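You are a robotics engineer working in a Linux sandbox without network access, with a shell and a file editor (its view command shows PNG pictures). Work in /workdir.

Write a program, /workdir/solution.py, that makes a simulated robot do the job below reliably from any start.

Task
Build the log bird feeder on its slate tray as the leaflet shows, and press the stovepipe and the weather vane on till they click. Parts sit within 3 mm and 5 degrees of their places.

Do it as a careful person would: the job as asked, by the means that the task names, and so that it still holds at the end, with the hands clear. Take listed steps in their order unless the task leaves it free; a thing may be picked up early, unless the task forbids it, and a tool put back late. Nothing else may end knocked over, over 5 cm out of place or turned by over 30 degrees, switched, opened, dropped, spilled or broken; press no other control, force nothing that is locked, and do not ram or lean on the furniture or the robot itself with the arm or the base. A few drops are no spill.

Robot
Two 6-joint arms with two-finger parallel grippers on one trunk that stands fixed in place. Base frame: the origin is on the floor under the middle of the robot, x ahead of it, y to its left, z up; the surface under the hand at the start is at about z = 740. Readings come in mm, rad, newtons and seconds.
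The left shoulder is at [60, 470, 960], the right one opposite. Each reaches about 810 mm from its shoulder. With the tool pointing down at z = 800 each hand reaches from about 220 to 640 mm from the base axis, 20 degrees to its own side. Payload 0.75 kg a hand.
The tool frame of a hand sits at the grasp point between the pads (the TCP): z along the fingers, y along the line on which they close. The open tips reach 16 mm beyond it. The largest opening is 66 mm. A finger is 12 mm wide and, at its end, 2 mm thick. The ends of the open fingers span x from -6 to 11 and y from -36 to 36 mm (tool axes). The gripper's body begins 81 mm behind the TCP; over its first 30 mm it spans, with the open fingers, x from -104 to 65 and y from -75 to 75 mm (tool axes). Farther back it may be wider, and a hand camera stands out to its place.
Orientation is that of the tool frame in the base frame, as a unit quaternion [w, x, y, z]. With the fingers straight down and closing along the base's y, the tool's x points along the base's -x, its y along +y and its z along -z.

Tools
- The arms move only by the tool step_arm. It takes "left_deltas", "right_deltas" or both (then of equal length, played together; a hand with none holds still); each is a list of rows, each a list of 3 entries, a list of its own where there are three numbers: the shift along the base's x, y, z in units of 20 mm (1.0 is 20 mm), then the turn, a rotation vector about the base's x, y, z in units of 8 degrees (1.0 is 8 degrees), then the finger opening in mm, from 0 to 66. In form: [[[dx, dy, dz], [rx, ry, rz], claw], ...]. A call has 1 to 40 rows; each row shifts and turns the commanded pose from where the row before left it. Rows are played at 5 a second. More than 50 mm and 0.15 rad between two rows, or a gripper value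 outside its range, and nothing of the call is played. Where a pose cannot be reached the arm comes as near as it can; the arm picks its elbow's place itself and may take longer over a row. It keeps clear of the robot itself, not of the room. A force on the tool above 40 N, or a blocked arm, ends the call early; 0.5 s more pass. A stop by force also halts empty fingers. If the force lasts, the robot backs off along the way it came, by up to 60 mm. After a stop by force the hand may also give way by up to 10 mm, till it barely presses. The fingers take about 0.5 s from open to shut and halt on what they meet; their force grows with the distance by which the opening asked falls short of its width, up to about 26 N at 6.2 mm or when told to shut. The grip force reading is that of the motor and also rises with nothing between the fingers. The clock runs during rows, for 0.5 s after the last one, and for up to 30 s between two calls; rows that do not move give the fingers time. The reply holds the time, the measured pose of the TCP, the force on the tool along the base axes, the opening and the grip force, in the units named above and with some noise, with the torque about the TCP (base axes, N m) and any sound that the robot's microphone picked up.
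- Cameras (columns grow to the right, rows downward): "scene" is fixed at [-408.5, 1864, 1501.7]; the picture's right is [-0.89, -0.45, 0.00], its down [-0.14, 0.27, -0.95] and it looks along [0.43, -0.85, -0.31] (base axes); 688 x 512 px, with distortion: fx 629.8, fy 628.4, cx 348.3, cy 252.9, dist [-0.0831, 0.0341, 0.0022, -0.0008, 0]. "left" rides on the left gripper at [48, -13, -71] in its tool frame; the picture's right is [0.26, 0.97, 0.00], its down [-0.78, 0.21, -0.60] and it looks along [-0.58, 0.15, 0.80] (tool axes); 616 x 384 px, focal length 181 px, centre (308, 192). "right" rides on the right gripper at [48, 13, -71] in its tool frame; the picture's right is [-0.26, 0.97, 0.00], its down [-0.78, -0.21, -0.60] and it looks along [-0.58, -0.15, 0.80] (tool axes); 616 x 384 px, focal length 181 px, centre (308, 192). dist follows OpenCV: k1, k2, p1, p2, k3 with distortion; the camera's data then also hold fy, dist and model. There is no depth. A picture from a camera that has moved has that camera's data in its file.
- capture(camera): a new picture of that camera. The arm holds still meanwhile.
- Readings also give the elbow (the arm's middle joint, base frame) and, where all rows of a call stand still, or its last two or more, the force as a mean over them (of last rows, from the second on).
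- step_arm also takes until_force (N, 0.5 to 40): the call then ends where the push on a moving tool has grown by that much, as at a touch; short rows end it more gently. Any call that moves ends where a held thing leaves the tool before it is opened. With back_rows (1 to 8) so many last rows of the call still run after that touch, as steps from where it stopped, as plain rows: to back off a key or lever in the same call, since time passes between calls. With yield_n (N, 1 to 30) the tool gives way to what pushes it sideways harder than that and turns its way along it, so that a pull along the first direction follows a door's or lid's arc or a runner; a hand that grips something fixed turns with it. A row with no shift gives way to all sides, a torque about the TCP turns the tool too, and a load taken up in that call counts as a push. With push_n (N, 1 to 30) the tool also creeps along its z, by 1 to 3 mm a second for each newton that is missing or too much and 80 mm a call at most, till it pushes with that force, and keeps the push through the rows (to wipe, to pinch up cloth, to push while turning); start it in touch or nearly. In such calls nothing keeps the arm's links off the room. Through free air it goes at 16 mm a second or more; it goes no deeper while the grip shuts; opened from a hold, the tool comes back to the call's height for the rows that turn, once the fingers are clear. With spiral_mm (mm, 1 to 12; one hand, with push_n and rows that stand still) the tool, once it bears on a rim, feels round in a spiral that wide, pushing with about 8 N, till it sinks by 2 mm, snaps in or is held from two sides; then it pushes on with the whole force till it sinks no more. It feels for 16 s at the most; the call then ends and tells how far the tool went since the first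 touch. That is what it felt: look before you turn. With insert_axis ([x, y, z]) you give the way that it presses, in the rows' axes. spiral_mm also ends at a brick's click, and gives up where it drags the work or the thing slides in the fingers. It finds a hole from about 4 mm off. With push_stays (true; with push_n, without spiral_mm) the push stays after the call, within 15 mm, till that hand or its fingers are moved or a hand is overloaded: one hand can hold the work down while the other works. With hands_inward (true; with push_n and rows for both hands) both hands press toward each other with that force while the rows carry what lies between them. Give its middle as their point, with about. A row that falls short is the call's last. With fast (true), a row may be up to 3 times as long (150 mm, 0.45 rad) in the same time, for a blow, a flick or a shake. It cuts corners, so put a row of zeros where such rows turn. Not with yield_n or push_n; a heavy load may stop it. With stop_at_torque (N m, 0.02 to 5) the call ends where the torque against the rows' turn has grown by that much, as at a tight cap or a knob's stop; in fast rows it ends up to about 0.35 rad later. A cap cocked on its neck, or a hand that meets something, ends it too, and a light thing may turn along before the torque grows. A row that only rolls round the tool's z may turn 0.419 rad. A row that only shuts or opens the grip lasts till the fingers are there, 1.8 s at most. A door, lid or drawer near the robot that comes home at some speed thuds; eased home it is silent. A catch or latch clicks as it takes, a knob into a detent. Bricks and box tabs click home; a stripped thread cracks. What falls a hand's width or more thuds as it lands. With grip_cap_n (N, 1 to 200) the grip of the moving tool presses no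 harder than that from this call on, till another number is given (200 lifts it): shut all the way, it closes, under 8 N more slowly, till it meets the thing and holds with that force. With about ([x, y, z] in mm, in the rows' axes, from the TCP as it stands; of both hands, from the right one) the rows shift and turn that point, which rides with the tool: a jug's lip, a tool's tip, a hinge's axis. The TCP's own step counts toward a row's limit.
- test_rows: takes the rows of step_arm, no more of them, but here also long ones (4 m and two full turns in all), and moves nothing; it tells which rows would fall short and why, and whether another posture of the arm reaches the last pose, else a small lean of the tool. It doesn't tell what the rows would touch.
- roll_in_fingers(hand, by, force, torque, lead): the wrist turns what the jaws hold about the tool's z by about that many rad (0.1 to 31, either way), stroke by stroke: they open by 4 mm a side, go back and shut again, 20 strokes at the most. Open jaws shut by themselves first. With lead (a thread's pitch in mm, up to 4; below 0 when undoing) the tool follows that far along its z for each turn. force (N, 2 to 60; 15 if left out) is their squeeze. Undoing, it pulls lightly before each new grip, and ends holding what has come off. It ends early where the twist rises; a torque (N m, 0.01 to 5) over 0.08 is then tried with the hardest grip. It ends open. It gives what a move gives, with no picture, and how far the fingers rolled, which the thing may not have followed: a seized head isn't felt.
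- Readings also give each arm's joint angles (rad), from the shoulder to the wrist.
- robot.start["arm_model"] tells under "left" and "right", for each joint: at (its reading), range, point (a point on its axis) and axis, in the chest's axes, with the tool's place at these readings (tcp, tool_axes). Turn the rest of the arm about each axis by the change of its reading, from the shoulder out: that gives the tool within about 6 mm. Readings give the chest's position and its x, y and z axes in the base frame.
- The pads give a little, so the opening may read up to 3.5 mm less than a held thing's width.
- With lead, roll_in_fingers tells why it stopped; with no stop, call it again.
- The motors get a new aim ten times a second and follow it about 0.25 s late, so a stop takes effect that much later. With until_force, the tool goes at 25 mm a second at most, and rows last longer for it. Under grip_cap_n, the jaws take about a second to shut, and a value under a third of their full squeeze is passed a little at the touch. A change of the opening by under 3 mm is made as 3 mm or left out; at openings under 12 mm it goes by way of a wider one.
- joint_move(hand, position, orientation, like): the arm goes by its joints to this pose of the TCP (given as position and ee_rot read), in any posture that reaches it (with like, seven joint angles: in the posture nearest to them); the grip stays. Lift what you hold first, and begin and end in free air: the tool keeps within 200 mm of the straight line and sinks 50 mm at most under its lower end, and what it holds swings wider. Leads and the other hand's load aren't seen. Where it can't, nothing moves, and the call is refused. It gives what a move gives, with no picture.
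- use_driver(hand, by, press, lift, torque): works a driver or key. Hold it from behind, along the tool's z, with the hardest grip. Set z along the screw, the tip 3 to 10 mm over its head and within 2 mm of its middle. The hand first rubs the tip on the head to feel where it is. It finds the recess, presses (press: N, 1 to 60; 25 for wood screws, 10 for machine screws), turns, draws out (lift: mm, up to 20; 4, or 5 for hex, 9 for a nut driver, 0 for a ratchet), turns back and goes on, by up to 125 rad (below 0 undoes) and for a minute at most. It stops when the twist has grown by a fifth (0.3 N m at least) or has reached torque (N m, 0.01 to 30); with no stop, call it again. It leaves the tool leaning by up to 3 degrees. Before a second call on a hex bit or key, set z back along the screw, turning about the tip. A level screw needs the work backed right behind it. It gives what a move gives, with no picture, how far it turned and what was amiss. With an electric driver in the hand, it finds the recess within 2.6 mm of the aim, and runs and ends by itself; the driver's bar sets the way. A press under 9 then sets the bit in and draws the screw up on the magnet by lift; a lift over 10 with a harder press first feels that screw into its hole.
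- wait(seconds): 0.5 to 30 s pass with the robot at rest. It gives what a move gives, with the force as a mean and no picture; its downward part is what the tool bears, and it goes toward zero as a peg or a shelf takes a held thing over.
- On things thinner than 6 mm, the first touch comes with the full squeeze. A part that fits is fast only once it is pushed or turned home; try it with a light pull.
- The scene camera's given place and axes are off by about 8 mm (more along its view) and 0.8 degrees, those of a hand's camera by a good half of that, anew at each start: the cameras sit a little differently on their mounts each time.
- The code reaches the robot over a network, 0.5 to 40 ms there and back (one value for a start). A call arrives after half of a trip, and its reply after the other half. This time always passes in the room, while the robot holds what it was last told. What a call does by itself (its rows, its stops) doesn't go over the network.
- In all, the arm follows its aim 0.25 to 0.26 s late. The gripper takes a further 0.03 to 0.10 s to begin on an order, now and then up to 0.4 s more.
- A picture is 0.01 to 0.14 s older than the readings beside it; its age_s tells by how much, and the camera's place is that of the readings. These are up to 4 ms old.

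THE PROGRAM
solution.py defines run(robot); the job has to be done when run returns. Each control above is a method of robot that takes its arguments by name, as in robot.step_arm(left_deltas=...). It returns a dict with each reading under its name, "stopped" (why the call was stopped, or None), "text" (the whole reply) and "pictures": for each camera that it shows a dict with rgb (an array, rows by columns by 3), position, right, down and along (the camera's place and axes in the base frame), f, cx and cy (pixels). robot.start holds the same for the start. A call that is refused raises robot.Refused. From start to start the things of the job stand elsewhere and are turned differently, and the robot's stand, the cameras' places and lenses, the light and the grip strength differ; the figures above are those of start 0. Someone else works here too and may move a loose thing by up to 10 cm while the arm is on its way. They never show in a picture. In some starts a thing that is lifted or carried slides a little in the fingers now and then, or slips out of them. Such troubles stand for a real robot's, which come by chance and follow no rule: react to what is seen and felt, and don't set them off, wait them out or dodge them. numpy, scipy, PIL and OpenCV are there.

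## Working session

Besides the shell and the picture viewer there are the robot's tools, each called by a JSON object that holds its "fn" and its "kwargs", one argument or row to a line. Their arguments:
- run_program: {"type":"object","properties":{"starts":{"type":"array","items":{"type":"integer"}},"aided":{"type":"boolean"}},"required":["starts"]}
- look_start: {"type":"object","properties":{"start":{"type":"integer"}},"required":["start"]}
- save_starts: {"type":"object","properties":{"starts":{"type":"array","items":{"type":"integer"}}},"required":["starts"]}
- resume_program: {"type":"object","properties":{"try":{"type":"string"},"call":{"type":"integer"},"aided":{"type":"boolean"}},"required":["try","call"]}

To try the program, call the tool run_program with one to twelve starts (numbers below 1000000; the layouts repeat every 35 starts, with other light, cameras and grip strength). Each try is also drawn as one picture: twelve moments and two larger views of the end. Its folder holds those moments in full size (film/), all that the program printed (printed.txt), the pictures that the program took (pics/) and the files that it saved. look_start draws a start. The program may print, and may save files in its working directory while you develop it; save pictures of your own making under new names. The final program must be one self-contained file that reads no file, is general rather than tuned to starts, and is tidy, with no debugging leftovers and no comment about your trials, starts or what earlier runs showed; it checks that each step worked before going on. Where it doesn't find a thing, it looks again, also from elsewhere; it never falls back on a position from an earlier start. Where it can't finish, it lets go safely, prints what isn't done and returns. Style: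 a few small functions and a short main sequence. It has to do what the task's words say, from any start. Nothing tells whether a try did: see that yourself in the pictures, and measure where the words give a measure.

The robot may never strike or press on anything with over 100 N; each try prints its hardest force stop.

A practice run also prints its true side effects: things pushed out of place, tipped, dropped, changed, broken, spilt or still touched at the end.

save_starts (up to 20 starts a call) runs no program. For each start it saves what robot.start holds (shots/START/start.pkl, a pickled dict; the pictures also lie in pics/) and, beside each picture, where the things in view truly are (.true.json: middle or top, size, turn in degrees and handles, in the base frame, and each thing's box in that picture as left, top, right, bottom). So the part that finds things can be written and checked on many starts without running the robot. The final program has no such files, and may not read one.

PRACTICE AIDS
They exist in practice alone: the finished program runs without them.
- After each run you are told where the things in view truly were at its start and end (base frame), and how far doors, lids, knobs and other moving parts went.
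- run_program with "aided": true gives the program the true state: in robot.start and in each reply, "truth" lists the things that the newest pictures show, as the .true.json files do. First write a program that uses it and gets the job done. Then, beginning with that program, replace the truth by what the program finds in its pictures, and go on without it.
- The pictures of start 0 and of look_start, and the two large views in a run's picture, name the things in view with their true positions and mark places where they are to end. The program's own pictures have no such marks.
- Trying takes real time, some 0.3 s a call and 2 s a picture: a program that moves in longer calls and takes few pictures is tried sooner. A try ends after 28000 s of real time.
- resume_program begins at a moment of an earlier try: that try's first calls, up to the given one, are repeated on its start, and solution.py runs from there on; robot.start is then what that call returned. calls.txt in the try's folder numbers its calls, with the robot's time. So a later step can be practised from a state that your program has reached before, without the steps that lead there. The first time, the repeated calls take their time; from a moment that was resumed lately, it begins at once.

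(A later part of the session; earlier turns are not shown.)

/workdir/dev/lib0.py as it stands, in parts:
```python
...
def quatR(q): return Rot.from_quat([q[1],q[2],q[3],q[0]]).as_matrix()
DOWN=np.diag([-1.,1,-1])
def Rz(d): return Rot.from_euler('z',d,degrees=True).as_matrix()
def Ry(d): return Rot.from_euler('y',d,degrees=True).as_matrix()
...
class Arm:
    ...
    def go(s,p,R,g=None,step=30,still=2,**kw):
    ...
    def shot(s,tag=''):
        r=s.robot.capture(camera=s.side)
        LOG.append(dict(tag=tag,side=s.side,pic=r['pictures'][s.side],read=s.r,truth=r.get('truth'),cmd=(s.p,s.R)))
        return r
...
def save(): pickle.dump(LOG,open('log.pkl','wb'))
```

View /tmp/a.png

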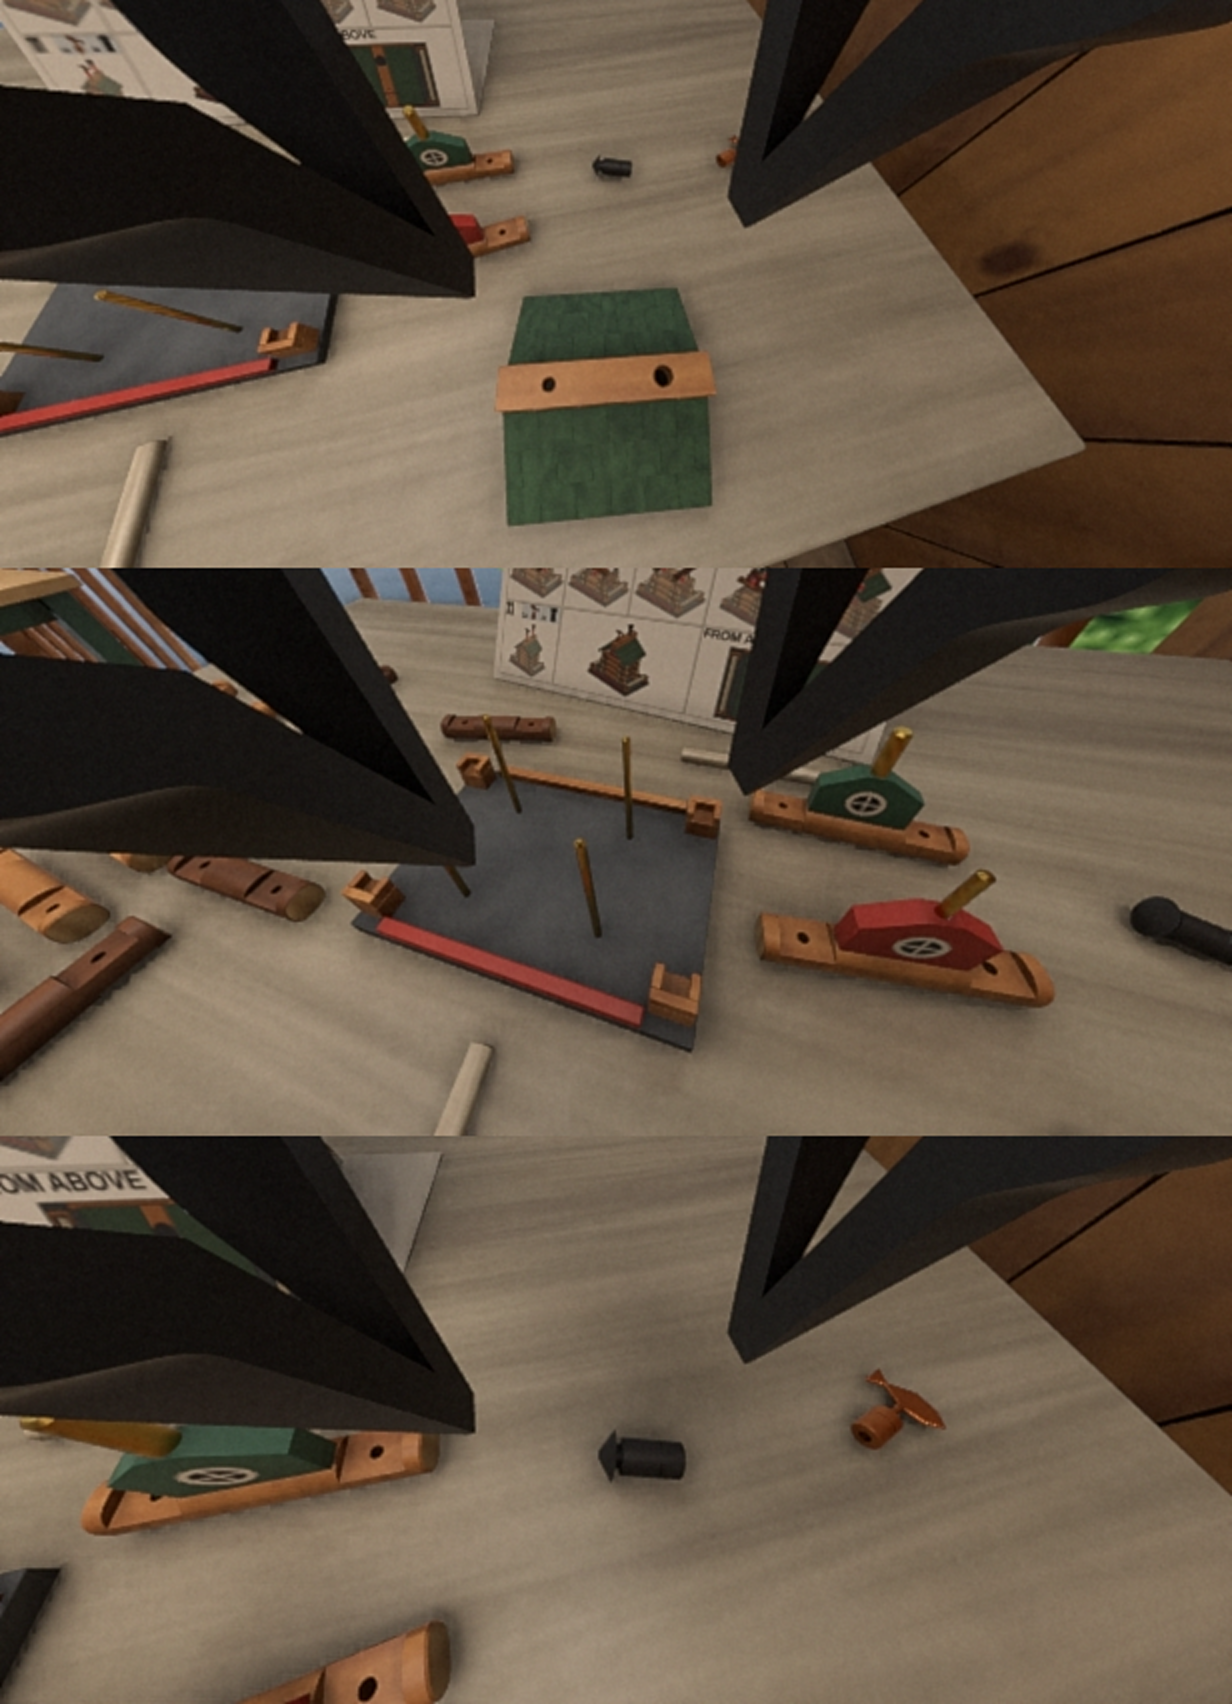

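```bash
cd /workdir; python3 -c "
import json,pickle,numpy as np
np.set_printoptions(precision=2,suppress=True,linewidth=200)
for s in range(35):
    st=pickle.load(open(f'shots/{s}/start.pkl','rb'))
    o=[]
    for side in ['left','right']:
        m=st['arm_model'][side];P=np.array(m['point']);q=m['at']
        e=P[3]-P[1];f=P[5]-P[3];t=np.array(m['tcp'])-P[5]
        o+=list(P[1])+[np.linalg.norm(e),np.linalg.norm(f),np.linalg.norm(t),np.arccos(e[2]/np.linalg.norm(e))-q[1],np.arccos(f[2]/np.linalg.norm(f))-q[1]-q[3]]
    if s<8 or s in(14,25): print(s,np.array(o),st['chest position'])
for s in [5,13,23]:
    for c in ['scene','left','right']:
        for t in json.load(open(f'shots/{s}/pics/000_{c}.true.json'))['things']:
            if 'roof' in t['name']: print(t)
# log positions
for s in range(35):
    d=json.load(open(f'shots/{s}/pics/000_left.true.json'))['things']
    print(s,' '.join(f\"{t['name'][0]}({t['centre'][0]:.0f},{t['centre'][1]:.0f})\" for t in d if 'log' in t['name']), set(t['tilt'] for t in d),set(t['foot_top_z'][0] for t in d))
"
```

```text
0 [  60.    470.      0.    305.82  299.97  199.71    0.2    -0.     60.   -470.      0.    305.84  300.    199.72    0.2     0.  ] [-0.0, 0.1, 959.9]
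1 [  60.    470.      0.    305.9   300.02  199.72    0.2     0.     60.   -470.      0.    305.82  300.02  199.72    0.2     0.  ] [-0.1, 0.2, 960.2]
2 [  60.    470.      0.    305.82  299.96  199.71    0.2     0.     60.   -470.      0.    305.82  300.02  199.72    0.2    -0.  ] [-0.0, -0.1, 960.0]
3 [  60.    470.      0.    305.87  300.01  199.72    0.2    -0.     60.   -470.      0.    305.86  299.99  199.71    0.2     0.  ] [-0.1, 0.2, 959.9]
4 [  60.    470.      0.    305.82  300.09  199.72    0.2    -0.     60.   -470.      0.    305.83  299.96  199.82    0.2    -0.  ] [0.0, 0.0, 960.1]
5 [  60.    470.      0.    305.82  299.99  199.82    0.2    -0.     60.   -470.      0.    305.87  299.94  199.72    0.2     0.  ] [0.1, 0.0, 960.0]
6 [  60.    470.      0.    305.82  299.99  199.81    0.2    -0.     60.   -470.      0.    305.86  300.01  199.82    0.2    -0.  ] [0.1, -0.0, 960.1]
7 [  60.    470.      0.    305.85  299.96  199.72    0.2     0.     60.   -470.      0.    305.85  299.94  199.72    0.2    -0.  ] [0.1, 0.1, 959.9]
14 [  60.    470.      0.    305.87  300.03  199.72    0.2     0.     60.   -470.      0.    305.81  300.07  199.71    0.2    -0.  ] [0.2, -0.1, 959.7]
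25 [  60.    470.      0.    305.83  299.98  199.81    0.2    -0.     60.   -470.      0.    305.82  300.01  199.72    0.2    -0.  ] [0.1, 0.0, 960.0]
{'name': 'shingled roof', 'centre': [365.0, -363.0, 773.0], 'size': [144.0, 132.0, 67.0], 'yaw': 79.0, 'tilt': 0, 'foot_top_z': [740.0, 807.0], 'handles': [[365.0, -363.0, 799.0]], 'box': [396, 197, 434, 227]}
{'name': 'shingled roof', 'centre': [365.0, -363.0, 773.0], 'size': [144.0, 132.0, 67.0], 'yaw': 79.0, 'tilt': 0, 'foot_top_z': [740.0, 807.0], 'handles': [[365.0, -363.0, 799.0]]}
{'name': 'shingled roof', 'centre': [365.0, -363.0, 773.0], 'size': [144.0, 132.0, 67.0], 'yaw': 79.0, 'tilt': 0, 'foot_top_z': [740.0, 807.0], 'handles': [[365.0, -363.0, 799.0]], 'box': [129, 110, 235, 198]}
{'name': 'shingled roof', 'centre': [316.0, -64.0, 773.0], 'size': [144.0, 132.0, 67.0], 'yaw': -83.0, 'tilt': 0, 'foot_top_z': [740.0, 807.0], 'handles': [[316.0, -64.0, 799.0]], 'box': [371, 250, 391, 265]}
{'name': 'shingled roof', 'centre': [316.0, -64.0, 773.0], 'size': [144.0, 132.0, 67.0], 'yaw': -83.0, 'tilt': 0, 'foot_top_z': [740.0, 807.0], 'handles': [[316.0, -64.0, 799.0]], 'box': [0, 0, 94, 33]}
{'name': 'shingled roof', 'centre': [316.0, -64.0, 773.0], 'size': [144.0, 132.0, 67.0], 'yaw': -83.0, 'tilt': 0, 'foot_top_z': [740.0, 807.0], 'handles': [[316.0, -64.0, 799.0]], 'box': [182, 0, 325, 148]}
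{'name': 'shingled roof', 'centre': [307.0, -221.0, 773.0], 'size': [144.0, 132.0, 67.0], 'yaw': -109.0, 'tilt': 0, 'foot_top_z': [740.0, 807.0], 'handles': [[307.0, -221.0, 799.0]], 'box': [402, 225, 444, 255]}
{'name': 'shingled roof', 'centre': [307.0, -221.0, 773.0], 'size': [144.0, 132.0, 67.0], 'yaw': -109.0, 'tilt': 0, 'foot_top_z': [740.0, 807.0], 'handles': [[307.0, -221.0, 799.0]]}
{'name': 'shingled roof', 'centre': [307.0, -221.0, 773.0], 'size': [144.0, 132.0, 67.0], 'yaw': -109.0, 'tilt': 0, 'foot_top_z': [740.0, 807.0], 'handles': [[307.0, -221.0, 799.0]], 'box': [182, 21, 292, 137]}
0 l(316,353) l(388,350) s(340,234) s(319,80) l(437,363) l(491,365) s(436,204) s(518,217) l(562,489) l(657,404) s(647,322) s(634,120) {0} {740.0}
1 l(322,413) l(363,368) s(313,170) s(385,188) l(434,352) l(546,338) s(485,204) s(637,48) l(713,271) l(638,418) s(565,188) s(618,264) {0} {740.0}
2 l(267,429) l(315,432) s(258,273) s(324,225) l(361,404) l(441,399) s(391,254) s(591,130) l(543,446) l(542,288) s(453,248) s(642,396) {0} {740.0}
3 l(268,316) l(331,346) s(247,-100) s(276,142) l(392,339) l(446,271) s(380,147) s(602,-43) l(498,315) l(555,315) s(713,238) s(611,138) {0} {740.0}
4 l(244,298) l(309,321) s(243,123) s(561,424) l(390,332) l(454,318) s(329,45) s(383,184) l(543,284) l(618,123) s(458,154) s(729,235) {0} {740.0}
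5 l(244,424) l(313,420) s(307,80) s(304,270) l(377,412) l(457,422) s(391,259) s(444,250) l(522,449) l(656,397) s(508,290) s(558,231) {0} {740.0}
6 l(237,441) l(305,437) s(279,80) s(296,292) l(378,432) l(448,443) s(382,279) s(432,276) l(602,323) l(558,526) s(581,151) s(541,342) {0} {740.0}
7 l(317,362) l(418,386) s(311,184) s(379,175) l(492,483) l(524,204) s(458,219) s(719,352) l(651,334) l(547,425) s(316,-6) s(631,190) {0} {740.0}
8 l(260,449) l(334,469) s(239,285) s(291,273) l(384,415) l(438,448) s(408,253) s(471,232) l(519,428) l(694,412) s(591,102) s(579,210) {0} {740.0}
9 l(257,261) l(327,307) s(253,114) s(392,133) l(385,282) l(448,248) s(300,1) s(433,106) l(559,192) l(640,370) s(543,80) s(614,-73) {0} {740.0}
10 l(253,333) l(322,391) s(286,-46) s(341,160) l(502,371) l(389,359) s(294,191) s(397,202) l(559,379) l(763,288) s(465,195) s(587,179) {0} {740.0}
11 l(427,533) l(380,372) s(315,315) s(356,176) l(437,378) l(496,370) s(316,71) s(425,250) l(554,404) l(615,375) s(703,375) s(551,205) {0} {740.0}
12 l(326,370) l(379,414) s(327,169) s(382,211) l(427,376) l(479,344) s(434,205) s(524,165) l(534,366) l(720,285) s(559,244) s(640,396) {0} {740.0}
13 l(248,597) l(319,533) s(319,352) l(390,507) l(443,542) s(417,359) s(685,489) l(504,542) l(553,540) s(621,230) s(556,363) {0} {740.0}
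14 l(274,268) l(419,414) s(251,126) s(314,121) l(376,270) l(474,266) s(386,98) s(435,83) l(575,202) l(680,306) s(504,82) s(580,-68) {0} {740.0}
15 l(252,207) l(314,261) s(327,69) s(316,-80) l(381,254) l(441,215) s(393,107) s(442,31) l(517,191) l(633,238) s(616,69) s(535,33) {0} {740.0}
16 l(251,326) l(330,304) s(263,165) s(382,130) l(369,276) l(430,310) s(579,142) s(438,163) l(483,356) l(565,329) s(509,144) s(700,280) {0} {740.0}
17 l(451,389) l(662,358) s(309,122) s(339,274) l(278,359) l(497,202) s(388,235) s(441,192) l(361,455) l(630,185) s(603,-156) s(569,185) {0} {740.0}
18 l(262,443) l(327,415) s(260,261) s(335,245) l(385,463) l(441,415) s(384,255) s(538,208) l(497,330) l(646,475) s(594,84) s(698,338) {0} {740.0}
19 l(268,337) l(353,338) s(262,95) s(340,149) l(604,439) l(423,320) s(413,149) s(513,182) l(511,295) l(612,285) s(595,-48) s(522,103) {0} {740.0}
20 l(311,430) l(389,398) s(318,171) s(383,248) l(436,458) l(489,426) s(657,226) s(648,38) l(621,459) l(703,324) s(458,253) s(583,305) {0} {740.0}
21 l(309,422) l(416,414) s(303,245) s(357,263) l(573,306) l(503,432) s(466,234) s(353,115) l(561,418) l(660,510) s(661,217) s(713,378) {0} {740.0}
22 l(238,290) l(299,331) s(584,91) s(331,72) l(373,296) l(431,337) s(285,83) s(293,-26) l(498,361) l(541,292) s(477,141) s(655,349) {0} {740.0}
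23 l(313,319) l(450,457) s(558,201) l(394,460) l(616,457) s(380,291) s(454,249) l(498,415) l(564,339) s(590,40) s(684,305) {0} {740.0}
24 l(334,480) l(484,526) s(326,330) s(289,193) l(378,398) l(498,371) s(607,183) s(445,251) l(659,449) l(566,522) s(533,236) s(673,306) {0} {740.0}
25 l(252,404) l(321,454) s(264,256) s(338,204) l(374,453) l(422,404) s(384,255) s(350,12) l(534,329) l(604,496) s(610,334) s(434,257) {0} {740.0}
26 l(260,345) l(336,413) s(262,86) s(337,150) l(392,389) l(440,332) s(384,155) s(538,138) l(494,287) l(540,355) s(755,335) s(612,141) {0} {740.0}
27 l(281,386) l(354,415) s(306,100) s(367,150) l(447,372) l(567,345) s(442,198) s(501,197) l(672,491) l(647,358) s(565,194) s(652,148) {0} {740.0}
28 l(274,399) l(334,443) s(266,253) s(324,274) l(393,432) l(438,422) s(383,268) s(430,262) l(527,488) l(752,463) s(589,199) s(610,339) {0} {740.0}
29 l(307,309) l(363,359) s(299,164) s(366,181) l(433,341) l(499,349) s(486,185) s(385,499) l(550,357) l(639,147) s(680,292) s(677,415) {0} {740.0}
30 l(476,216) l(289,361) s(296,219) s(350,219) l(372,382) l(433,409) s(352,-8) s(592,31) l(498,377) l(634,342) s(598,448) s(684,215) {0} {740.0}
31 l(255,430) l(322,435) s(245,273) s(317,265) l(382,438) l(478,411) s(396,280) s(446,249) l(682,279) l(710,411) s(494,242) s(557,269) {0} {740.0}
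32 l(341,427) l(439,388) s(300,167) s(373,175) l(675,362) l(501,385) s(439,207) s(498,214) l(554,350) l(603,370) s(595,200) s(623,56) {0} {740.0}
33 l(243,300) l(296,405) s(293,120) s(307,224) l(375,406) l(427,403) s(388,261) s(569,222) l(494,362) l(566,503) s(738,332) s(582,61) {0} {740.0}
34 l(206,210) l(279,355) s(251,-97) s(273,159) l(335,329) l(395,330) s(327,189) s(379,186) l(709,243) l(474,308) s(463,138) s(581,199) {0} {740.0}
```

```bash
cd /workdir; cat > dev/maps.py <<'EOF'
import pickle,numpy as np,cv2,json
ims=[]
for s in range(35):
    st=pickle.load(open(f'shots/{s}/start.pkl','rb'))
    X,Y=np.meshgrid(np.arange(850,150,-2.5),np.arange(650,-650,-2.5),indexing='ij')
    P=np.stack([X,Y,X*0+748],-1)
    out=np.zeros(X.shape+(3,),np.uint8);best=np.full(X.shape,1e9)
    for c in ['left','right']:
        p=st['pictures'][c];d=P-p['position'];z=d@p['along']
        u=(d@p['right']/z*p['f']+p['cx']).astype(np.float32);v=(d@p['down']/z*p['f']+p['cy']).astype(np.float32)
        im=cv2.remap(p['rgb'],u,v,cv2.INTER_LINEAR)
        g=p['rgb'].astype(int);dark=((g.max(2)<55)&(g.max(2)-g.min(2)<18)).astype(np.uint8)
        dark=cv2.dilate(cv2.morphologyEx(dark,cv2.MORPH_OPEN,np.ones((7,7))),np.ones((5,5)))
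        dk=cv2.remap(dark,u,v,cv2.INTER_NEAREST,borderValue=1)
        cost=np.linalg.norm(d,axis=-1)+dk*1e4+(z<0)*1e5
        m=cost<best;out[m]=im[m];best[m]=cost[m]
    out=np.ascontiguousarray(out[:,:,::-1])
    for sy in (470,-470): cv2.circle(out,(int((650-sy)/2.5),int((850-60)/2.5)),int(590/2.5),(255,255,0),1)
    cv2.putText(out,str(s),(5,20),0,.7,(0,255,255),2)
    ims.append(out)
ims.append(ims[0]*0)
for k in range(2):
    cv2.imwrite(f'/tmp/m{k}.png',np.vstack([np.hstack(ims[k*18+i*3:k*18+i*3+3]) for i in range(6)]))
EOF
python3 dev/maps.py
```

```text
(no output)
```

View /tmp/m0.png

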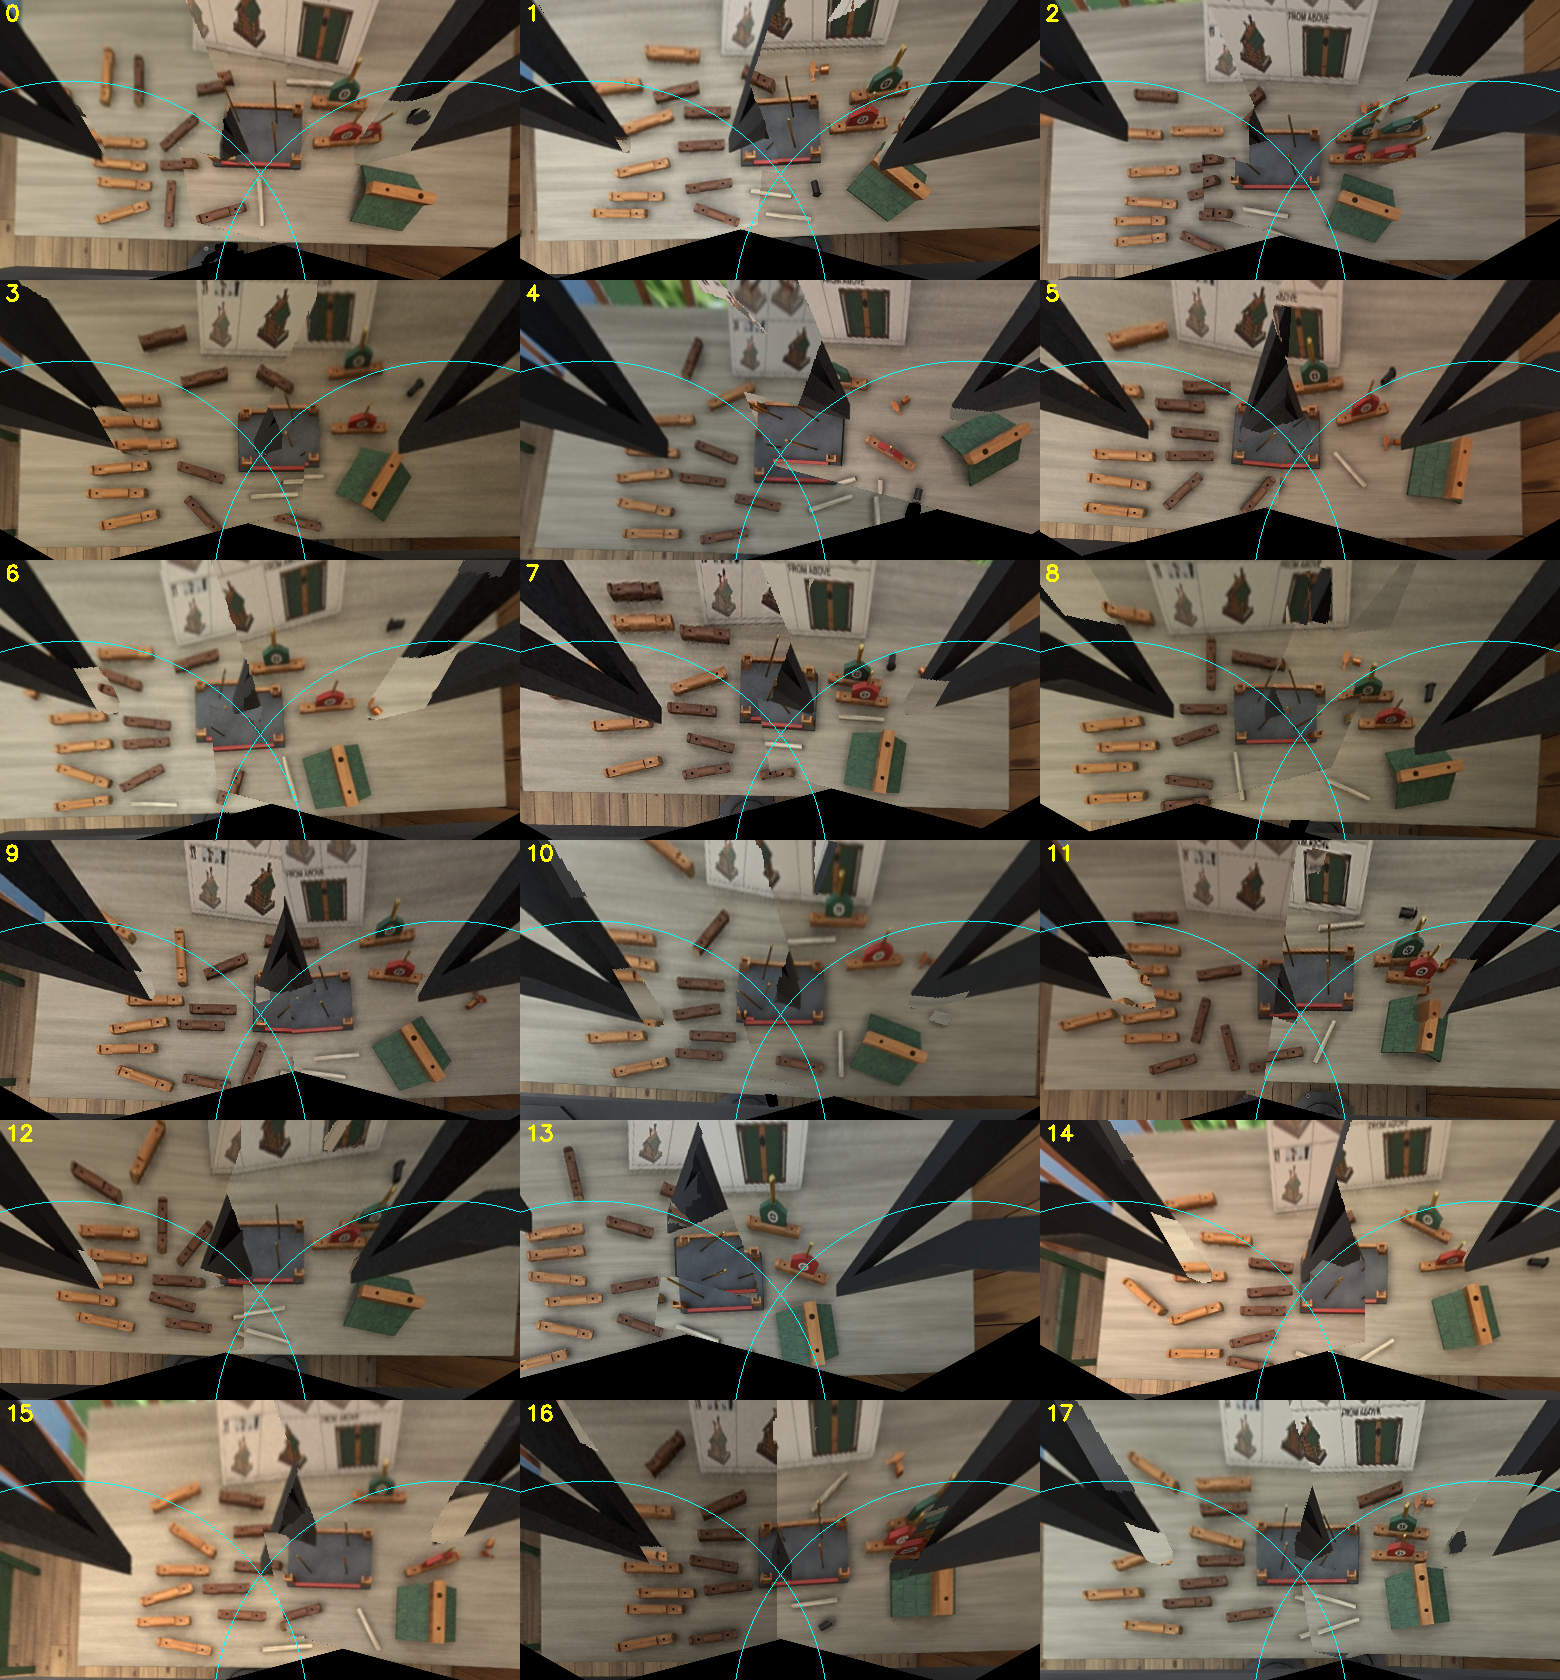

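```bash
cd /workdir; cat >> dev/lib0.py <<'EOF'

SH={'left':np.array([60,470,960.]),'right':np.array([60,-470,960.])}
L1,L2,L3,OFF=305.84,300.0,199.72,0.19607
def rz(a): c,s=np.cos(a),np.sin(a);return np.array([[c,-s,0],[s,c,0],[0,0,1]])
def ry(a): c,s=np.cos(a),np.sin(a);return np.array([[c,0,s],[0,1,0],[-s,0,c]])
def fk(side,q):
    A=rz(q[0])@ry(q[1]+OFF);B=rz(q[0])@ry(q[1]+q[2]);R=B@rz(q[3])@ry(q[4])@rz(q[5])
    return SH[side]+L1*A[:,2]+L2*B[:,2]+L3*R[:,2],R
def ik(side,p,R):
    w=np.array(p)-L3*R[:,2]-SH[side];d=np.linalg.norm(w)
    c=(d*d-L1*L1-L2*L2)/(2*L1*L2)
    if abs(c)>1: return None
    e=np.arccos(c);q1=np.arctan2(w[1],w[0])
    a=np.arctan2(np.hypot(w[0],w[1]),w[2])-np.arctan2(L2*np.sin(e),L1+L2*np.cos(e))
    M=(rz(q1)@ry(a+e)).T@R
    return np.array([q1,a-OFF,e+OFF,np.arctan2(M[1,2],M[0,2]),np.arccos(M[2,2]),np.arctan2(M[2,1],-M[2,0])])
def rawq(side,r):
    q=np.array(r[side+'_joint angles'])[[0,1,3,4,5,6]]
    return q*np.array([-1,1,1,-1,1,-1]) if side=='left' else q
def ok(side,p,R):
    q=ik(side,p,R)
    return q is not None and q[1]<1.17 and q[2]>0.45 and 0.25<q[4]<2.1 and abs(q[5])<2.9 and abs(q[3])<2.5
def lookpose(side,target,dist,az,el,off=12):
    R=Rz(az)@Ry(off-el)@DOWN
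    v=Rz(az)@Ry(-el)@np.array([0,0,-1.])
    cam=np.array(target)-v*dist
    return cam-R@np.array([48,-13 if side=='left' else 13,-71]),R
def view(A,target,dist,az,el,tag,zmin=800,off=12,via=None):
    p,R=lookpose(A.side,target,dist,az,el,off)
    if not ok(A.side,p,R) or p[2]<zmin: print('skip',tag,az,el,p);return
    if via:
        A.go([A.p[0],A.p[1],max(via,A.p[2])],A.R,still=0)
        A.go([p[0],p[1],max(via,p[2])],R,still=0)
    A.go(p,R);A.shot(tag)
EOF
python3 -c "
import sys;sys.path.insert(0,'dev')
from lib0 import *
L=pickle.load(open('runs/005_start0/log.pkl','rb'))
for l in L:
  for side in ['left','right']:
    r=l['read'];q=rawq(side,r);p,R=fk(side,q)
    print(np.round(p-r[side+'_position'],2),np.round(ik(side,r[side+'_position'],quatR(r[side+'_ee_rot']))-q,4))
"
python3 -c "
import json
for t in json.load(open('shots/15/pics/000_left.true.json'))['things']: print(t['name'],t['centre'],t['yaw'])"
cat > solution.py <<'EOF'
import sys; sys.path.insert(0,'/workdir/dev')
from lib0 import *
def run(robot):
    R=Arm(robot,'right');L=Arm(robot,'left')
    L.go([300,350,1050],DOWN)
    T=[465,-170,760]
    for az,el,d in [(0,10,230),(0,45,200),(40,45,200),(80,45,200),(80,20,220),(120,35,220),(-20,55,220)]:
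        view(R,T,d,az,el,'tray',870)
    for az,el,d in [(0,10,170),(45,45,170),(0,50,170),(90,40,170)]:
        view(R,[315,-420,780],d,az,el,'roof',840,via=900)
    for az,el,d in [(20,50,150),(20,15,170),(80,40,160),(-30,45,160)]:
        view(R,[448,-403,785],d,az,el,'red',840,via=900)
    for az,el,d in [(0,50,150),(0,25,170),(50,45,160)]:
        view(R,[616,-270,785],d,az,el,'green',840,via=900)
    view(R,[480,-560,745],250,0,15,'ov',840,via=900)
    for az,el,d in [(0,5,115),(0,45,120),(-80,45,120),(-80,10,115),(-45,55,140)]:
        view(L,[314,261,752],d,az,el,'long',785,via=850)
    for az,el,d in [(0,5,115),(0,45,120),(-80,45,120),(-80,10,115)]:
        view(L,[327,69,752],d,az,el,'short',785,via=850)
    save()
EOF
```

```text
[-0.04 -0.25  0.03] [ 0.0012  0.0003 -0.0002 -0.0004  0.0007 -0.0006]
[-0.12  0.29  0.51] [-0.0012  0.0002  0.0015  0.0006 -0.0018  0.0006]
[ 0.12  0.32 -0.26] [-0.0003 -0.0024  0.0013 -0.0013 -0.0027 -0.    ]
[-0.19 -0.13 -0.18] [ 0.0007  0.0015 -0.0034 -0.0023  0.003   0.0029]
[-0.4   0.03 -0.22] [ 0.     -0.0013  0.0004  0.0007 -0.0029  0.0003]
[ 0.28 -0.04  0.2 ] [ 0.0005 -0.0009  0.0023 -0.0008 -0.0015  0.0013]
birch perch [249.0, -38.0, 746.0] -85.0
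birch perch [282.0, -255.0, 746.0] 29.0
long log [252.0, 207.0, 752.0] -100.0
long log [314.0, 261.0, 752.0] -89.0
short log [327.0, 69.0, 752.0] -94.0
short log [316.0, -80.0, 752.0] 108.0
long log [381.0, 254.0, 752.0] -74.0
long log [441.0, 215.0, 752.0] -92.0
short log [393.0, 107.0, 752.0] -90.0
short log [442.0, 31.0, 752.0] -97.0
long log [517.0, 191.0, 752.0] -124.0
long log [633.0, 238.0, 752.0] -68.0
short log [616.0, 69.0, 752.0] 77.0
short log [535.0, 33.0, 752.0] -90.0
red gable [448.0, -403.0, 789.0] -69.0
green gable [616.0, -270.0, 789.0] -90.0
```

{"fn": "run_program", "kwargs": {
  "starts": [15]
}}

```text
start 15: the program ran to its end; ended at 98 s after 83 calls; force stops 0; side effects: none; picture: runs/006_start15/film.png
truly, at the start (base frame, mm): birch perch middle [249.0, -38.0, 746.0], turned -85.0 degrees; birch perch middle [282.0, -255.0, 746.0], turned 29.0 degrees; long log middle [252.0, 207.0, 752.0], turned -100.0 degrees; long log middle [314.0, 261.0, 752.0], turned -89.0 degrees; short log middle [327.0, 69.0, 752.0], turned -94.0 degrees; short log middle [316.0, -80.0, 752.0], turned 108.0 degrees; long log middle [381.0, 254.0, 752.0], turned -74.0 degrees; long log middle [441.0, 215.0, 752.0], turned -92.0 degrees; short log middle [393.0, 107.0, 752.0], turned -90.0 degrees; short log middle [442.0, 31.0, 752.0], turned -97.0 degrees; long log middle [517.0, 191.0, 752.0], turned -124.0 degrees; long log middle [633.0, 238.0, 752.0], turned -68.0 degrees; short log middle [616.0, 69.0, 752.0], turned 77.0 degrees; short log middle [535.0, 33.0, 752.0], turned -90.0 degrees; red gable middle [448.0, -403.0, 789.0], turned -69.0 degrees; green gable middle [616.0, -270.0, 789.0], turned -90.0 degrees
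truly, at the end (base frame, mm): birch perch middle [249.0, -38.0, 746.0], turned -85.0 degrees; birch perch middle [282.0, -255.0, 746.0], turned 29.0 degrees; long log middle [252.0, 207.0, 752.0], turned -100.0 degrees; long log middle [314.0, 261.0, 752.0], turned -89.0 degrees; short log middle [327.0, 69.0, 752.0], turned -94.0 degrees; short log middle [316.0, -80.0, 752.0], turned 108.0 degrees; long log middle [381.0, 254.0, 752.0], turned -74.0 degrees; long log middle [441.0, 215.0, 752.0], turned -92.0 degrees; short log middle [393.0, 107.0, 752.0], turned -90.0 degrees; short log middle [442.0, 31.0, 752.0], turned -97.0 degrees; long log middle [517.0, 191.0, 752.0], turned -124.0 degrees; long log middle [633.0, 238.0, 752.0], turned -68.0 degrees; short log middle [616.0, 69.0, 752.0], turned 77.0 degrees; short log middle [535.0, 33.0, 752.0], turned -90.0 degrees; red gable middle [448.0, -403.0, 789.0], turned -69.0 degrees; green gable middle [616.0, -270.0, 789.0], turned -90.0 degrees
rr [-1.5  1.2  3.2] [-0.57  0.34  0.11] None [0.8, -1.1, -0.4] 65.9 0.43
go left [343. 274. 850.] err [-4.7  4.8  5.9] [-0.56 -0.23  0.26] None [-5.4, 4.1, 1.4] 65.9 1.25
go left [343.  274.  790.2] err [0.4 0.7 6.7] [-0.89 -0.58  0.4 ] None [1.5, -1.5, 4.6] 65.9 0.85
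go left [343. 274. 850.] err [-6.5  4.8 -7.2] [0.13 1.26 0.22] None [-0.6, -0.1, -6.0] 65.9 0.62
go left [308.1 274.  850. ] err [-0.7  3.6 -0.5] [0.11 0.84 0.03] None [5.4, -6.6, -4.5] 65.9 1.26
go left [308.1 274.  803.4] err [1.7 0.9 9. ] [-0.7  -0.46 -0.45] None [1.3, -1.0, 4.3] 65.9 0.76
go left [308.1 274.  850. ] err [-2.9  5.9 -2. ] [ 0.48  0.73 -0.81] None [2.4, -2.4, -6.3] 65.9 0.71
go left [325.8 269.1 850. ] err [-13.3   5.1  -1.6] [ 0.57  0.41 44.59] None [6.2, -3.7, -3.1] 65.9 1.22
go left [325.8 269.1 803.4] err [-10.5   4.2  46.6] [-0.68  0.53 44.78] None [-0.6, -2.0, 2.8] 65.9 0.82
go left [325.8 269.1 850. ] err [-14.4   7.5  35.3] [ 0.72  1.15 44.99] None [1.0, -0.2, -8.4] 65.9 0.67
go left [331.2 238.1 850. ] err [-11.5   7.3  44.5] [  3.72 -24.44  37.37] None [-4.6, 7.5, -0.3] 65.9 1.05
go left [331.2 238.1 792.6] err [-10.7   5.4  46.7] [  3.59 -24.94  36.94] None [0.2, 0.0, 4.8] 65.9 0.79
skip long -45 55 [301.162883   292.22189331 813.11050956]
go left [331.2 238.1 850. ] err [-13.5   9.9  32.7] [  5.53 -24.25  36.32] None [1.0, -0.5, -6.7] 65.9 0.57
go left [356.  82. 850.] err [-11.6   6.5  42.3] [29.15 -1.12 33.89] None [-12.2, 15.7, -0.8] 65.9 1.85
go left [356.   82.  790.2] err [-10.6   4.4  45.3] [28.7  -1.   34.16] None [1.6, -2.9, 3.8] 65.9 0.7
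go left [356.  82. 850.] err [-13.8   8.6  18.9] [31.48 -0.13 34.2 ] None [-0.2, 0.6, -6.0] 65.9 0.53
go left [321.1  82.  850. ] err [-10.9   7.5  27.4] [ 2.15 -0.21 44.93] None [5.0, -14.6, -1.9] 65.9 1.21
go left [321.1  82.  803.4] err [-9.9  5.3 46. ] [-0.08 -0.58 45.01] None [1.0, -2.1, 4.8] 65.9 0.75
go left [321.1  82.  850. ] err [-11.2  10.4  23.6] [ 2.44 -0.92 44.75] None [-0.3, 0.9, -6.5] 65.9 0.6
go left [338.8  77.1 850. ] err [-10.    6.8  29.7] [ 1.24  0.52 44.74] None [4.0, -9.2, -3.6] 65.9 1.75
go left [338.8  77.1 803.4] err [-9.5  4.9 46.4] [-0.71  0.56 44.89] None [-1.6, -0.8, 4.7] 65.9 1.0
go left [338.8  77.1 850. ] err [-12.6   9.6  24.9] [ 1.74  0.84 44.51] None [0.6, 0.8, -6.1] 65.9 0.59
go left [344.2  46.1 850. ] err [-9.4  8.2 40.7] [  3.97 -24.49  37.11] None [-4.9, 13.3, -0.2] 65.9 1.05
go left [344.2  46.1 792.6] err [-9.4  5.5 45.1] [  3.97 -24.5   36.96] None [1.7, -2.3, 4.4] 65.9 0.71
```

```bash
cd /workdir; head -48 runs/006_start15/printed.txt | cut -c1-200; python3 -c "
import pickle
L=pickle.load(open('runs/006_start15/log.pkl','rb'))
print([(i,l['tag']) for i,l in enumerate(L)])
for l in L[-6:-4]: print(l['read']['text'])
"
```

```text
go left [ 300  350 1050] err [-0.7  0.5  1.3] [ 0.    0.69 -0.11] None [7.1, -4.9, 4.5] 65.9 1.49
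go right [ 470.6 -183.   913.9] err [-5.  -4.1  0.4] [-0.35  0.29 -0.22] None [-9.8, -6.4, -1.2] 65.9 1.23
skip tray 0 45 [ 402.50420251 -183.          868.01841959]
skip tray 40 45 [ 425.48168054 -220.13010204  868.01841959]
skip tray 80 45 [ 466.95021944 -233.80377221  868.01841959]
go right [ 474.7 -189.8  903.1] err [ -3.3  -1.4 -15.2] [-0.84  2.81  0.1 ] None [9.7, 6.5, -1.7] 65.9 1.7
go right [ 503.4 -210.5  893.6] err [-4.7 -2.5 -1.5] [-0.51  1.84  0.01] None [-13.9, -5.1, -0.9] 65.9 1.21
skip tray -20 55 [ 369.69806439 -149.14724321  866.99662447]
go right [ 503.4 -210.5  900. ] err [-3.5 -2.1 -2.9] [-0.43  1.89  0.28] None [-14.4, -4.4, -0.1] 65.9 0.4
go right [ 331. -433.  900.] err [-1.2 -0.8 -0.1] [0.93 0.75 0.56] None [9.8, 1.2, -2.2] 65.9 2.14
go right [ 331.  -433.   874.8] err [ 0.1 -1.9  7.6] [ 0.92 -0.51  0.21] None [2.1, 0.2, 5.7] 65.9 0.59
go right [ 331. -433.  900.] err [-6.9 -2.4 -4.3] [0.69 1.55 0.33] None [-0.2, -0.1, -6.6] 65.9 0.41
go right [ 295.  -458.4  900. ] err [-0.9 -2.5  3.7] [0.68 0.77 0.68] None [7.0, -1.4, -0.1] 65.9 1.2
go right [ 295.  -458.4  866.8] err [-0.3 -2.4  6.7] [0.75 0.02 0.63] None [-0.1, -1.8, 5.3] 65.9 0.68
go right [ 295.  -458.4  900. ] err [-5.8 -0.3 -1.3] [1.43 1.6  0.52] None [1.4, 0.3, -8.1] 65.9 0.54
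go right [ 266.3 -433.   900. ] err [-1.4 -2.8  4.2] [1.09 0.08 0.01] None [9.0, 2.1, -0.2] 65.9 1.25
go right [ 266.3 -433.   862.9] err [-0.5 -3.3  9.5] [ 0.69 -1.15  0.12] None [-2.2, 0.9, 4.5] 65.9 0.73
go right [ 266.3 -433.   900. ] err [-5.9 -3.7 -1.5] [0.03 0.55 0.25] None [2.8, -1.4, -7.7] 65.9 0.51
go right [ 328.  -453.6  900. ] err [-4.8 -2.1  2.6] [ 0.84  1.36 -0.08] None [-5.9, 0.8, -0.4] 65.9 1.82
go right [ 328.  -453.6  870.1] err [-1.5 -4.5  6.4] [0.51 0.67 0.67] None [1.2, -0.4, 3.7] 65.9 0.81
skip red 20 50 [ 421.08854475 -426.62927971  855.02112876]
go right [ 328.  -453.6  900. ] err [-6.1 -2.5 -5.5] [1.23 2.49 0.37] None [-1.5, 0.2, -6.9] 65.9 0.4
go right [ 459.6 -412.6  900. ] err [-6.2 -2.4  0.8] [0.95 0.14 0.19] None [-9.7, -2.0, -1.4] 65.9 1.41
go right [ 459.6 -412.6  880.8] err [-1.2 -1.9  6.3] [0.86 0.01 0.08] None [1.9, 0.9, 4.5] 65.9 0.58
go right [ 459.6 -412.6  900. ] err [ -7.8  -3.4 -11.7] [0.69 2.31 0.07] None [-0.8, 0.6, -6.7] 65.9 0.41
go right [ 456.1 -432.   900. ] err [-5.5 -0.7  1.4] [0.45 1.43 0.42] None [-10.0, 1.8, 0.3] 65.9 1.32
go right [ 456.1 -432.   867.4] err [-2.6 -1.4  5. ] [0.65 0.77 0.67] None [0.9, -0.7, 4.2] 65.9 0.7
go right [ 456.1 -432.   900. ] err [ -8.1   0.1 -11.1] [1.21 3.08 0.59] None [0.0, 1.1, -6.7] 65.9 0.54
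go right [ 411.9 -397.2  900. ] err [-5.2 -5.3  1.3] [ 0.4  -0.27  0.3 ] None [-8.1, -4.0, 0.5] 65.9 2.33
go right [ 411.9 -397.2  864.7] err [-0.6 -3.2  6.2] [ 0.46 -0.84 -0.04] None [2.5, 0.2, 4.9] 65.9 0.73
go right [ 411.9 -397.2  900. ] err [-6.3 -5.6 -9.1] [-0.59  1.09  0.26] None [1.4, -0.9, -7.0] 65.9 0.51
go right [ 582.6 -283.   900. ] err [-7.4 -5.8 -2.3] [0.14 0.44 0.29] None [-9.7, -3.3, 0.5] 65.9 1.04
go right [ 582.6 -283.   855. ] err [-2.5 -3.4  3.7] [ 0.58 -0.17  0.44] None [1.6, 1.2, 4.0] 65.9 0.7
go right [ 582.6 -283.   900. ] err [ -8.1  -5.8 -22.9] [-0.62  2.25  0.39] None [0.1, -1.6, -6.6] 65.9 0.54
go right [ 606.9 -283.   900. ] err [-4.8 -3.3 -1.8] [ 0.47  0.26 -0.06] None [-15.6, -5.2, -1.0] 65.9 1.05
go right [ 606.9 -283.   880.7] err [-2.6 -2.1  3. ] [ 0.67 -0.1   0.19] None [3.3, 2.2, 4.7] 65.9 0.6
go right [ 606.9 -283.   900. ] err [ -5.8  -3.7 -12.3] [ 0.13  1.18 -0.1 ] None [-10.0, -3.4, -3.5] 65.9 0.41
go right [ 604.  -304.6  900. ] err [ -4.6  -2.4 -20.3] [0.19 2.46 0.37] None [15.0, 1.7, -2.8] 65.9 1.12
go right [ 604.  -304.6  864.7] err [-1.9 -1.9  3.5] [0.75 0.33 0.51] None [2.3, 1.0, 3.5] 65.9 0.94
go right [ 604.  -304.6  900. ] err [ -7.5  -2.8 -24.7] [0.22 3.25 0.39] None [-1.1, 1.4, -6.7] 65.9 0.53
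go right [ 466.9 -573.   918.1] err [ -4.7  -1.8 -12.9] [1.49 1.4  0.04] None [4.8, -1.7, -4.0] 65.9 1.61
go right [ 466.9 -573.   918.1] err [ -5.7  -2.7 -12.4] [ 1.49  1.62 -0.08] None [2.8, -0.7, -3.6] 65.9 0.72
go left [ 300.  350. 1050.] err [-1.5  1.2  3.2] [-0.57  0.34  0.11] None [0.8, -1.1, -0.4] 65.9 0.43
go left [343. 274. 850.] err [-4.7  4.8  5.9] [-0.56 -0.23  0.26] None [-5.4, 4.1, 1.4] 65.9 1.25
go left [343.  274.  790.2] err [0.4 0.7 6.7] [-0.89 -0.58  0.4 ] None [1.5, -1.5, 4.6] 65.9 0.85
go left [343. 274. 850.] err [-6.5  4.8 -7.2] [0.13 1.26 0.22] None [-0.6, -0.1, -6.0] 65.9 0.62
go left [308.1 274.  850. ] err [-0.7  3.6 -0.5] [0.11 0.84 0.03] None [5.4, -6.6, -4.5] 65.9 1.26
go left [308.1 274.  803.4] err [1.7 0.9 9. ] [-0.7  -0.46 -0.45] None [1.3, -1.0, 4.3] 65.9 0.76
[(0, 'tray'), (1, 'tray'), (2, 'tray'), (3, 'roof'), (4, 'roof'), (5, 'roof'), (6, 'roof'), (7, 'red'), (8, 'red'), (9, 'red'), (10, 'green'), (11, 'green'), (12, 'green'), (13, 'ov'), (14, 'long'), (15, 'long'), (16, 'long'), (17, 'long'), (18, 'short'), (19, 'short'), (20, 'short'), (21, 'short')]
time: 75.1
left_position: [315.3, 273.3, 850.0]
left_ee_rot: [0.271, 0.288, 0.914, -0.093]
left_force: [-0.6, -2.0, 2.8]
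left_ft_torque: [0.27, 0.1, 0.16]
left_finger_gap: 65.9
left_finger_force: 0.1
left_joint angles: [0.668, -0.061, 0.0, 2.594, -0.576, 0.033, 0.627]
left_elbow: [92.0, 445.1, 1263.1]
left hand out of reach, approached as far as the arm can: row 1 (row 1: the arm can't take that pose from this posture; short by 17.0 mm and 0.0 rad)
right_position: [461.7, -576.4, 908.2]
right_ee_rot: [0.014, 0.002, 1.0, 0.012]
right_force: [3.7, -0.8, -2.8]
right_ft_torque: [-0.01, -0.11, -0.03]
right_finger_gap: 65.9
right_finger_force: 0.1
right_joint angles: [-0.274, 0.274, 0.0, 1.726, 0.033, 1.122, -0.286]
right_elbow: [192.9, -507.0, 1232.9]
left joints allow a turn about the tool's z of: [4.363, -3.142]
chest position: [0.2, 0.1, 960.0]
chest axes: [[1.0, 0.0, 0.0], [0.0, 1.0, 0.0], [0.0, 0.0, 1.0]]
time: 79.2
left_position: [320.5, 243.5, 839.3]
left_ee_rot: [0.127, 0.351, 0.913, 0.166]
left_force: [0.2, 0.0, 4.8]
left_mean force: [0.64, -1.03, 4.61]
left_ft_torque: [0.23, 0.06, 0.12]
left_finger_gap: 65.9
left_finger_force: 0.1
left_joint angles: [0.953, 0.222, 0.0, 2.162, -0.588, 0.822, 0.639]
left_elbow: [132.0, 369.1, 1239.9]
right_position: [461.7, -576.5, 908.7]
right_ee_rot: [0.015, 0.002, 1.0, 0.011]
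right_force: [3.7, -2.3, -1.9]
right_mean force: [3.89, -1.2, -2.46]
right_ft_torque: [0.0, -0.09, -0.03]
right_finger_gap: 65.9
right_finger_force: 0.0
right_joint angles: [-0.274, 0.272, 0.0, 1.726, 0.033, 1.122, -0.286]
right_elbow: [192.9, -507.0, 1232.9]
left joints allow a turn about the tool's z of: [3.665, -2.269]
chest position: [0.2, 0.1, 960.0]
chest axes: [[1.0, 0.0, 0.0], [0.0, 1.0, 0.0], [0.0, 0.0, 1.0]]
```

```bash
cd /workdir; cat > dev/show.py <<'EOF'
import pickle,cv2,numpy as np,sys
# show.py log idx,idx.. x0 y0 x1 y1 scale cols  (coordinates of the raw picture; shown turned by 180)
L=pickle.load(open(sys.argv[1],'rb'));ids=[int(i) for i in sys.argv[2].split(',')]
x0,y0,x1,y1=map(int,sys.argv[3:7]);s=float(sys.argv[7]);cols=int(sys.argv[8])
ims=[]
for i in ids:
    a=L[i]['pic']['rgb'][y0:y1,x0:x1,::-1][::-1,::-1]
    a=cv2.resize(a,None,fx=s,fy=s,interpolation=cv2.INTER_CUBIC);cv2.putText(a,str(i),(5,20),0,.7,(0,255,255),2);ims.append(a)
while len(ims)%cols: ims.append(ims[0]*0)
cv2.imwrite('/tmp/a.png',np.vstack([np.hstack(ims[i:i+cols]) for i in range(0,len(ims),cols)]))
EOF
python3 dev/show.py runs/006_start15/log.pkl 0,1,2,3,4,5,6,7,8,9,10,11,12,14,15,18 158 0 458 200 1.5 4
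```

```text
(no output)
```

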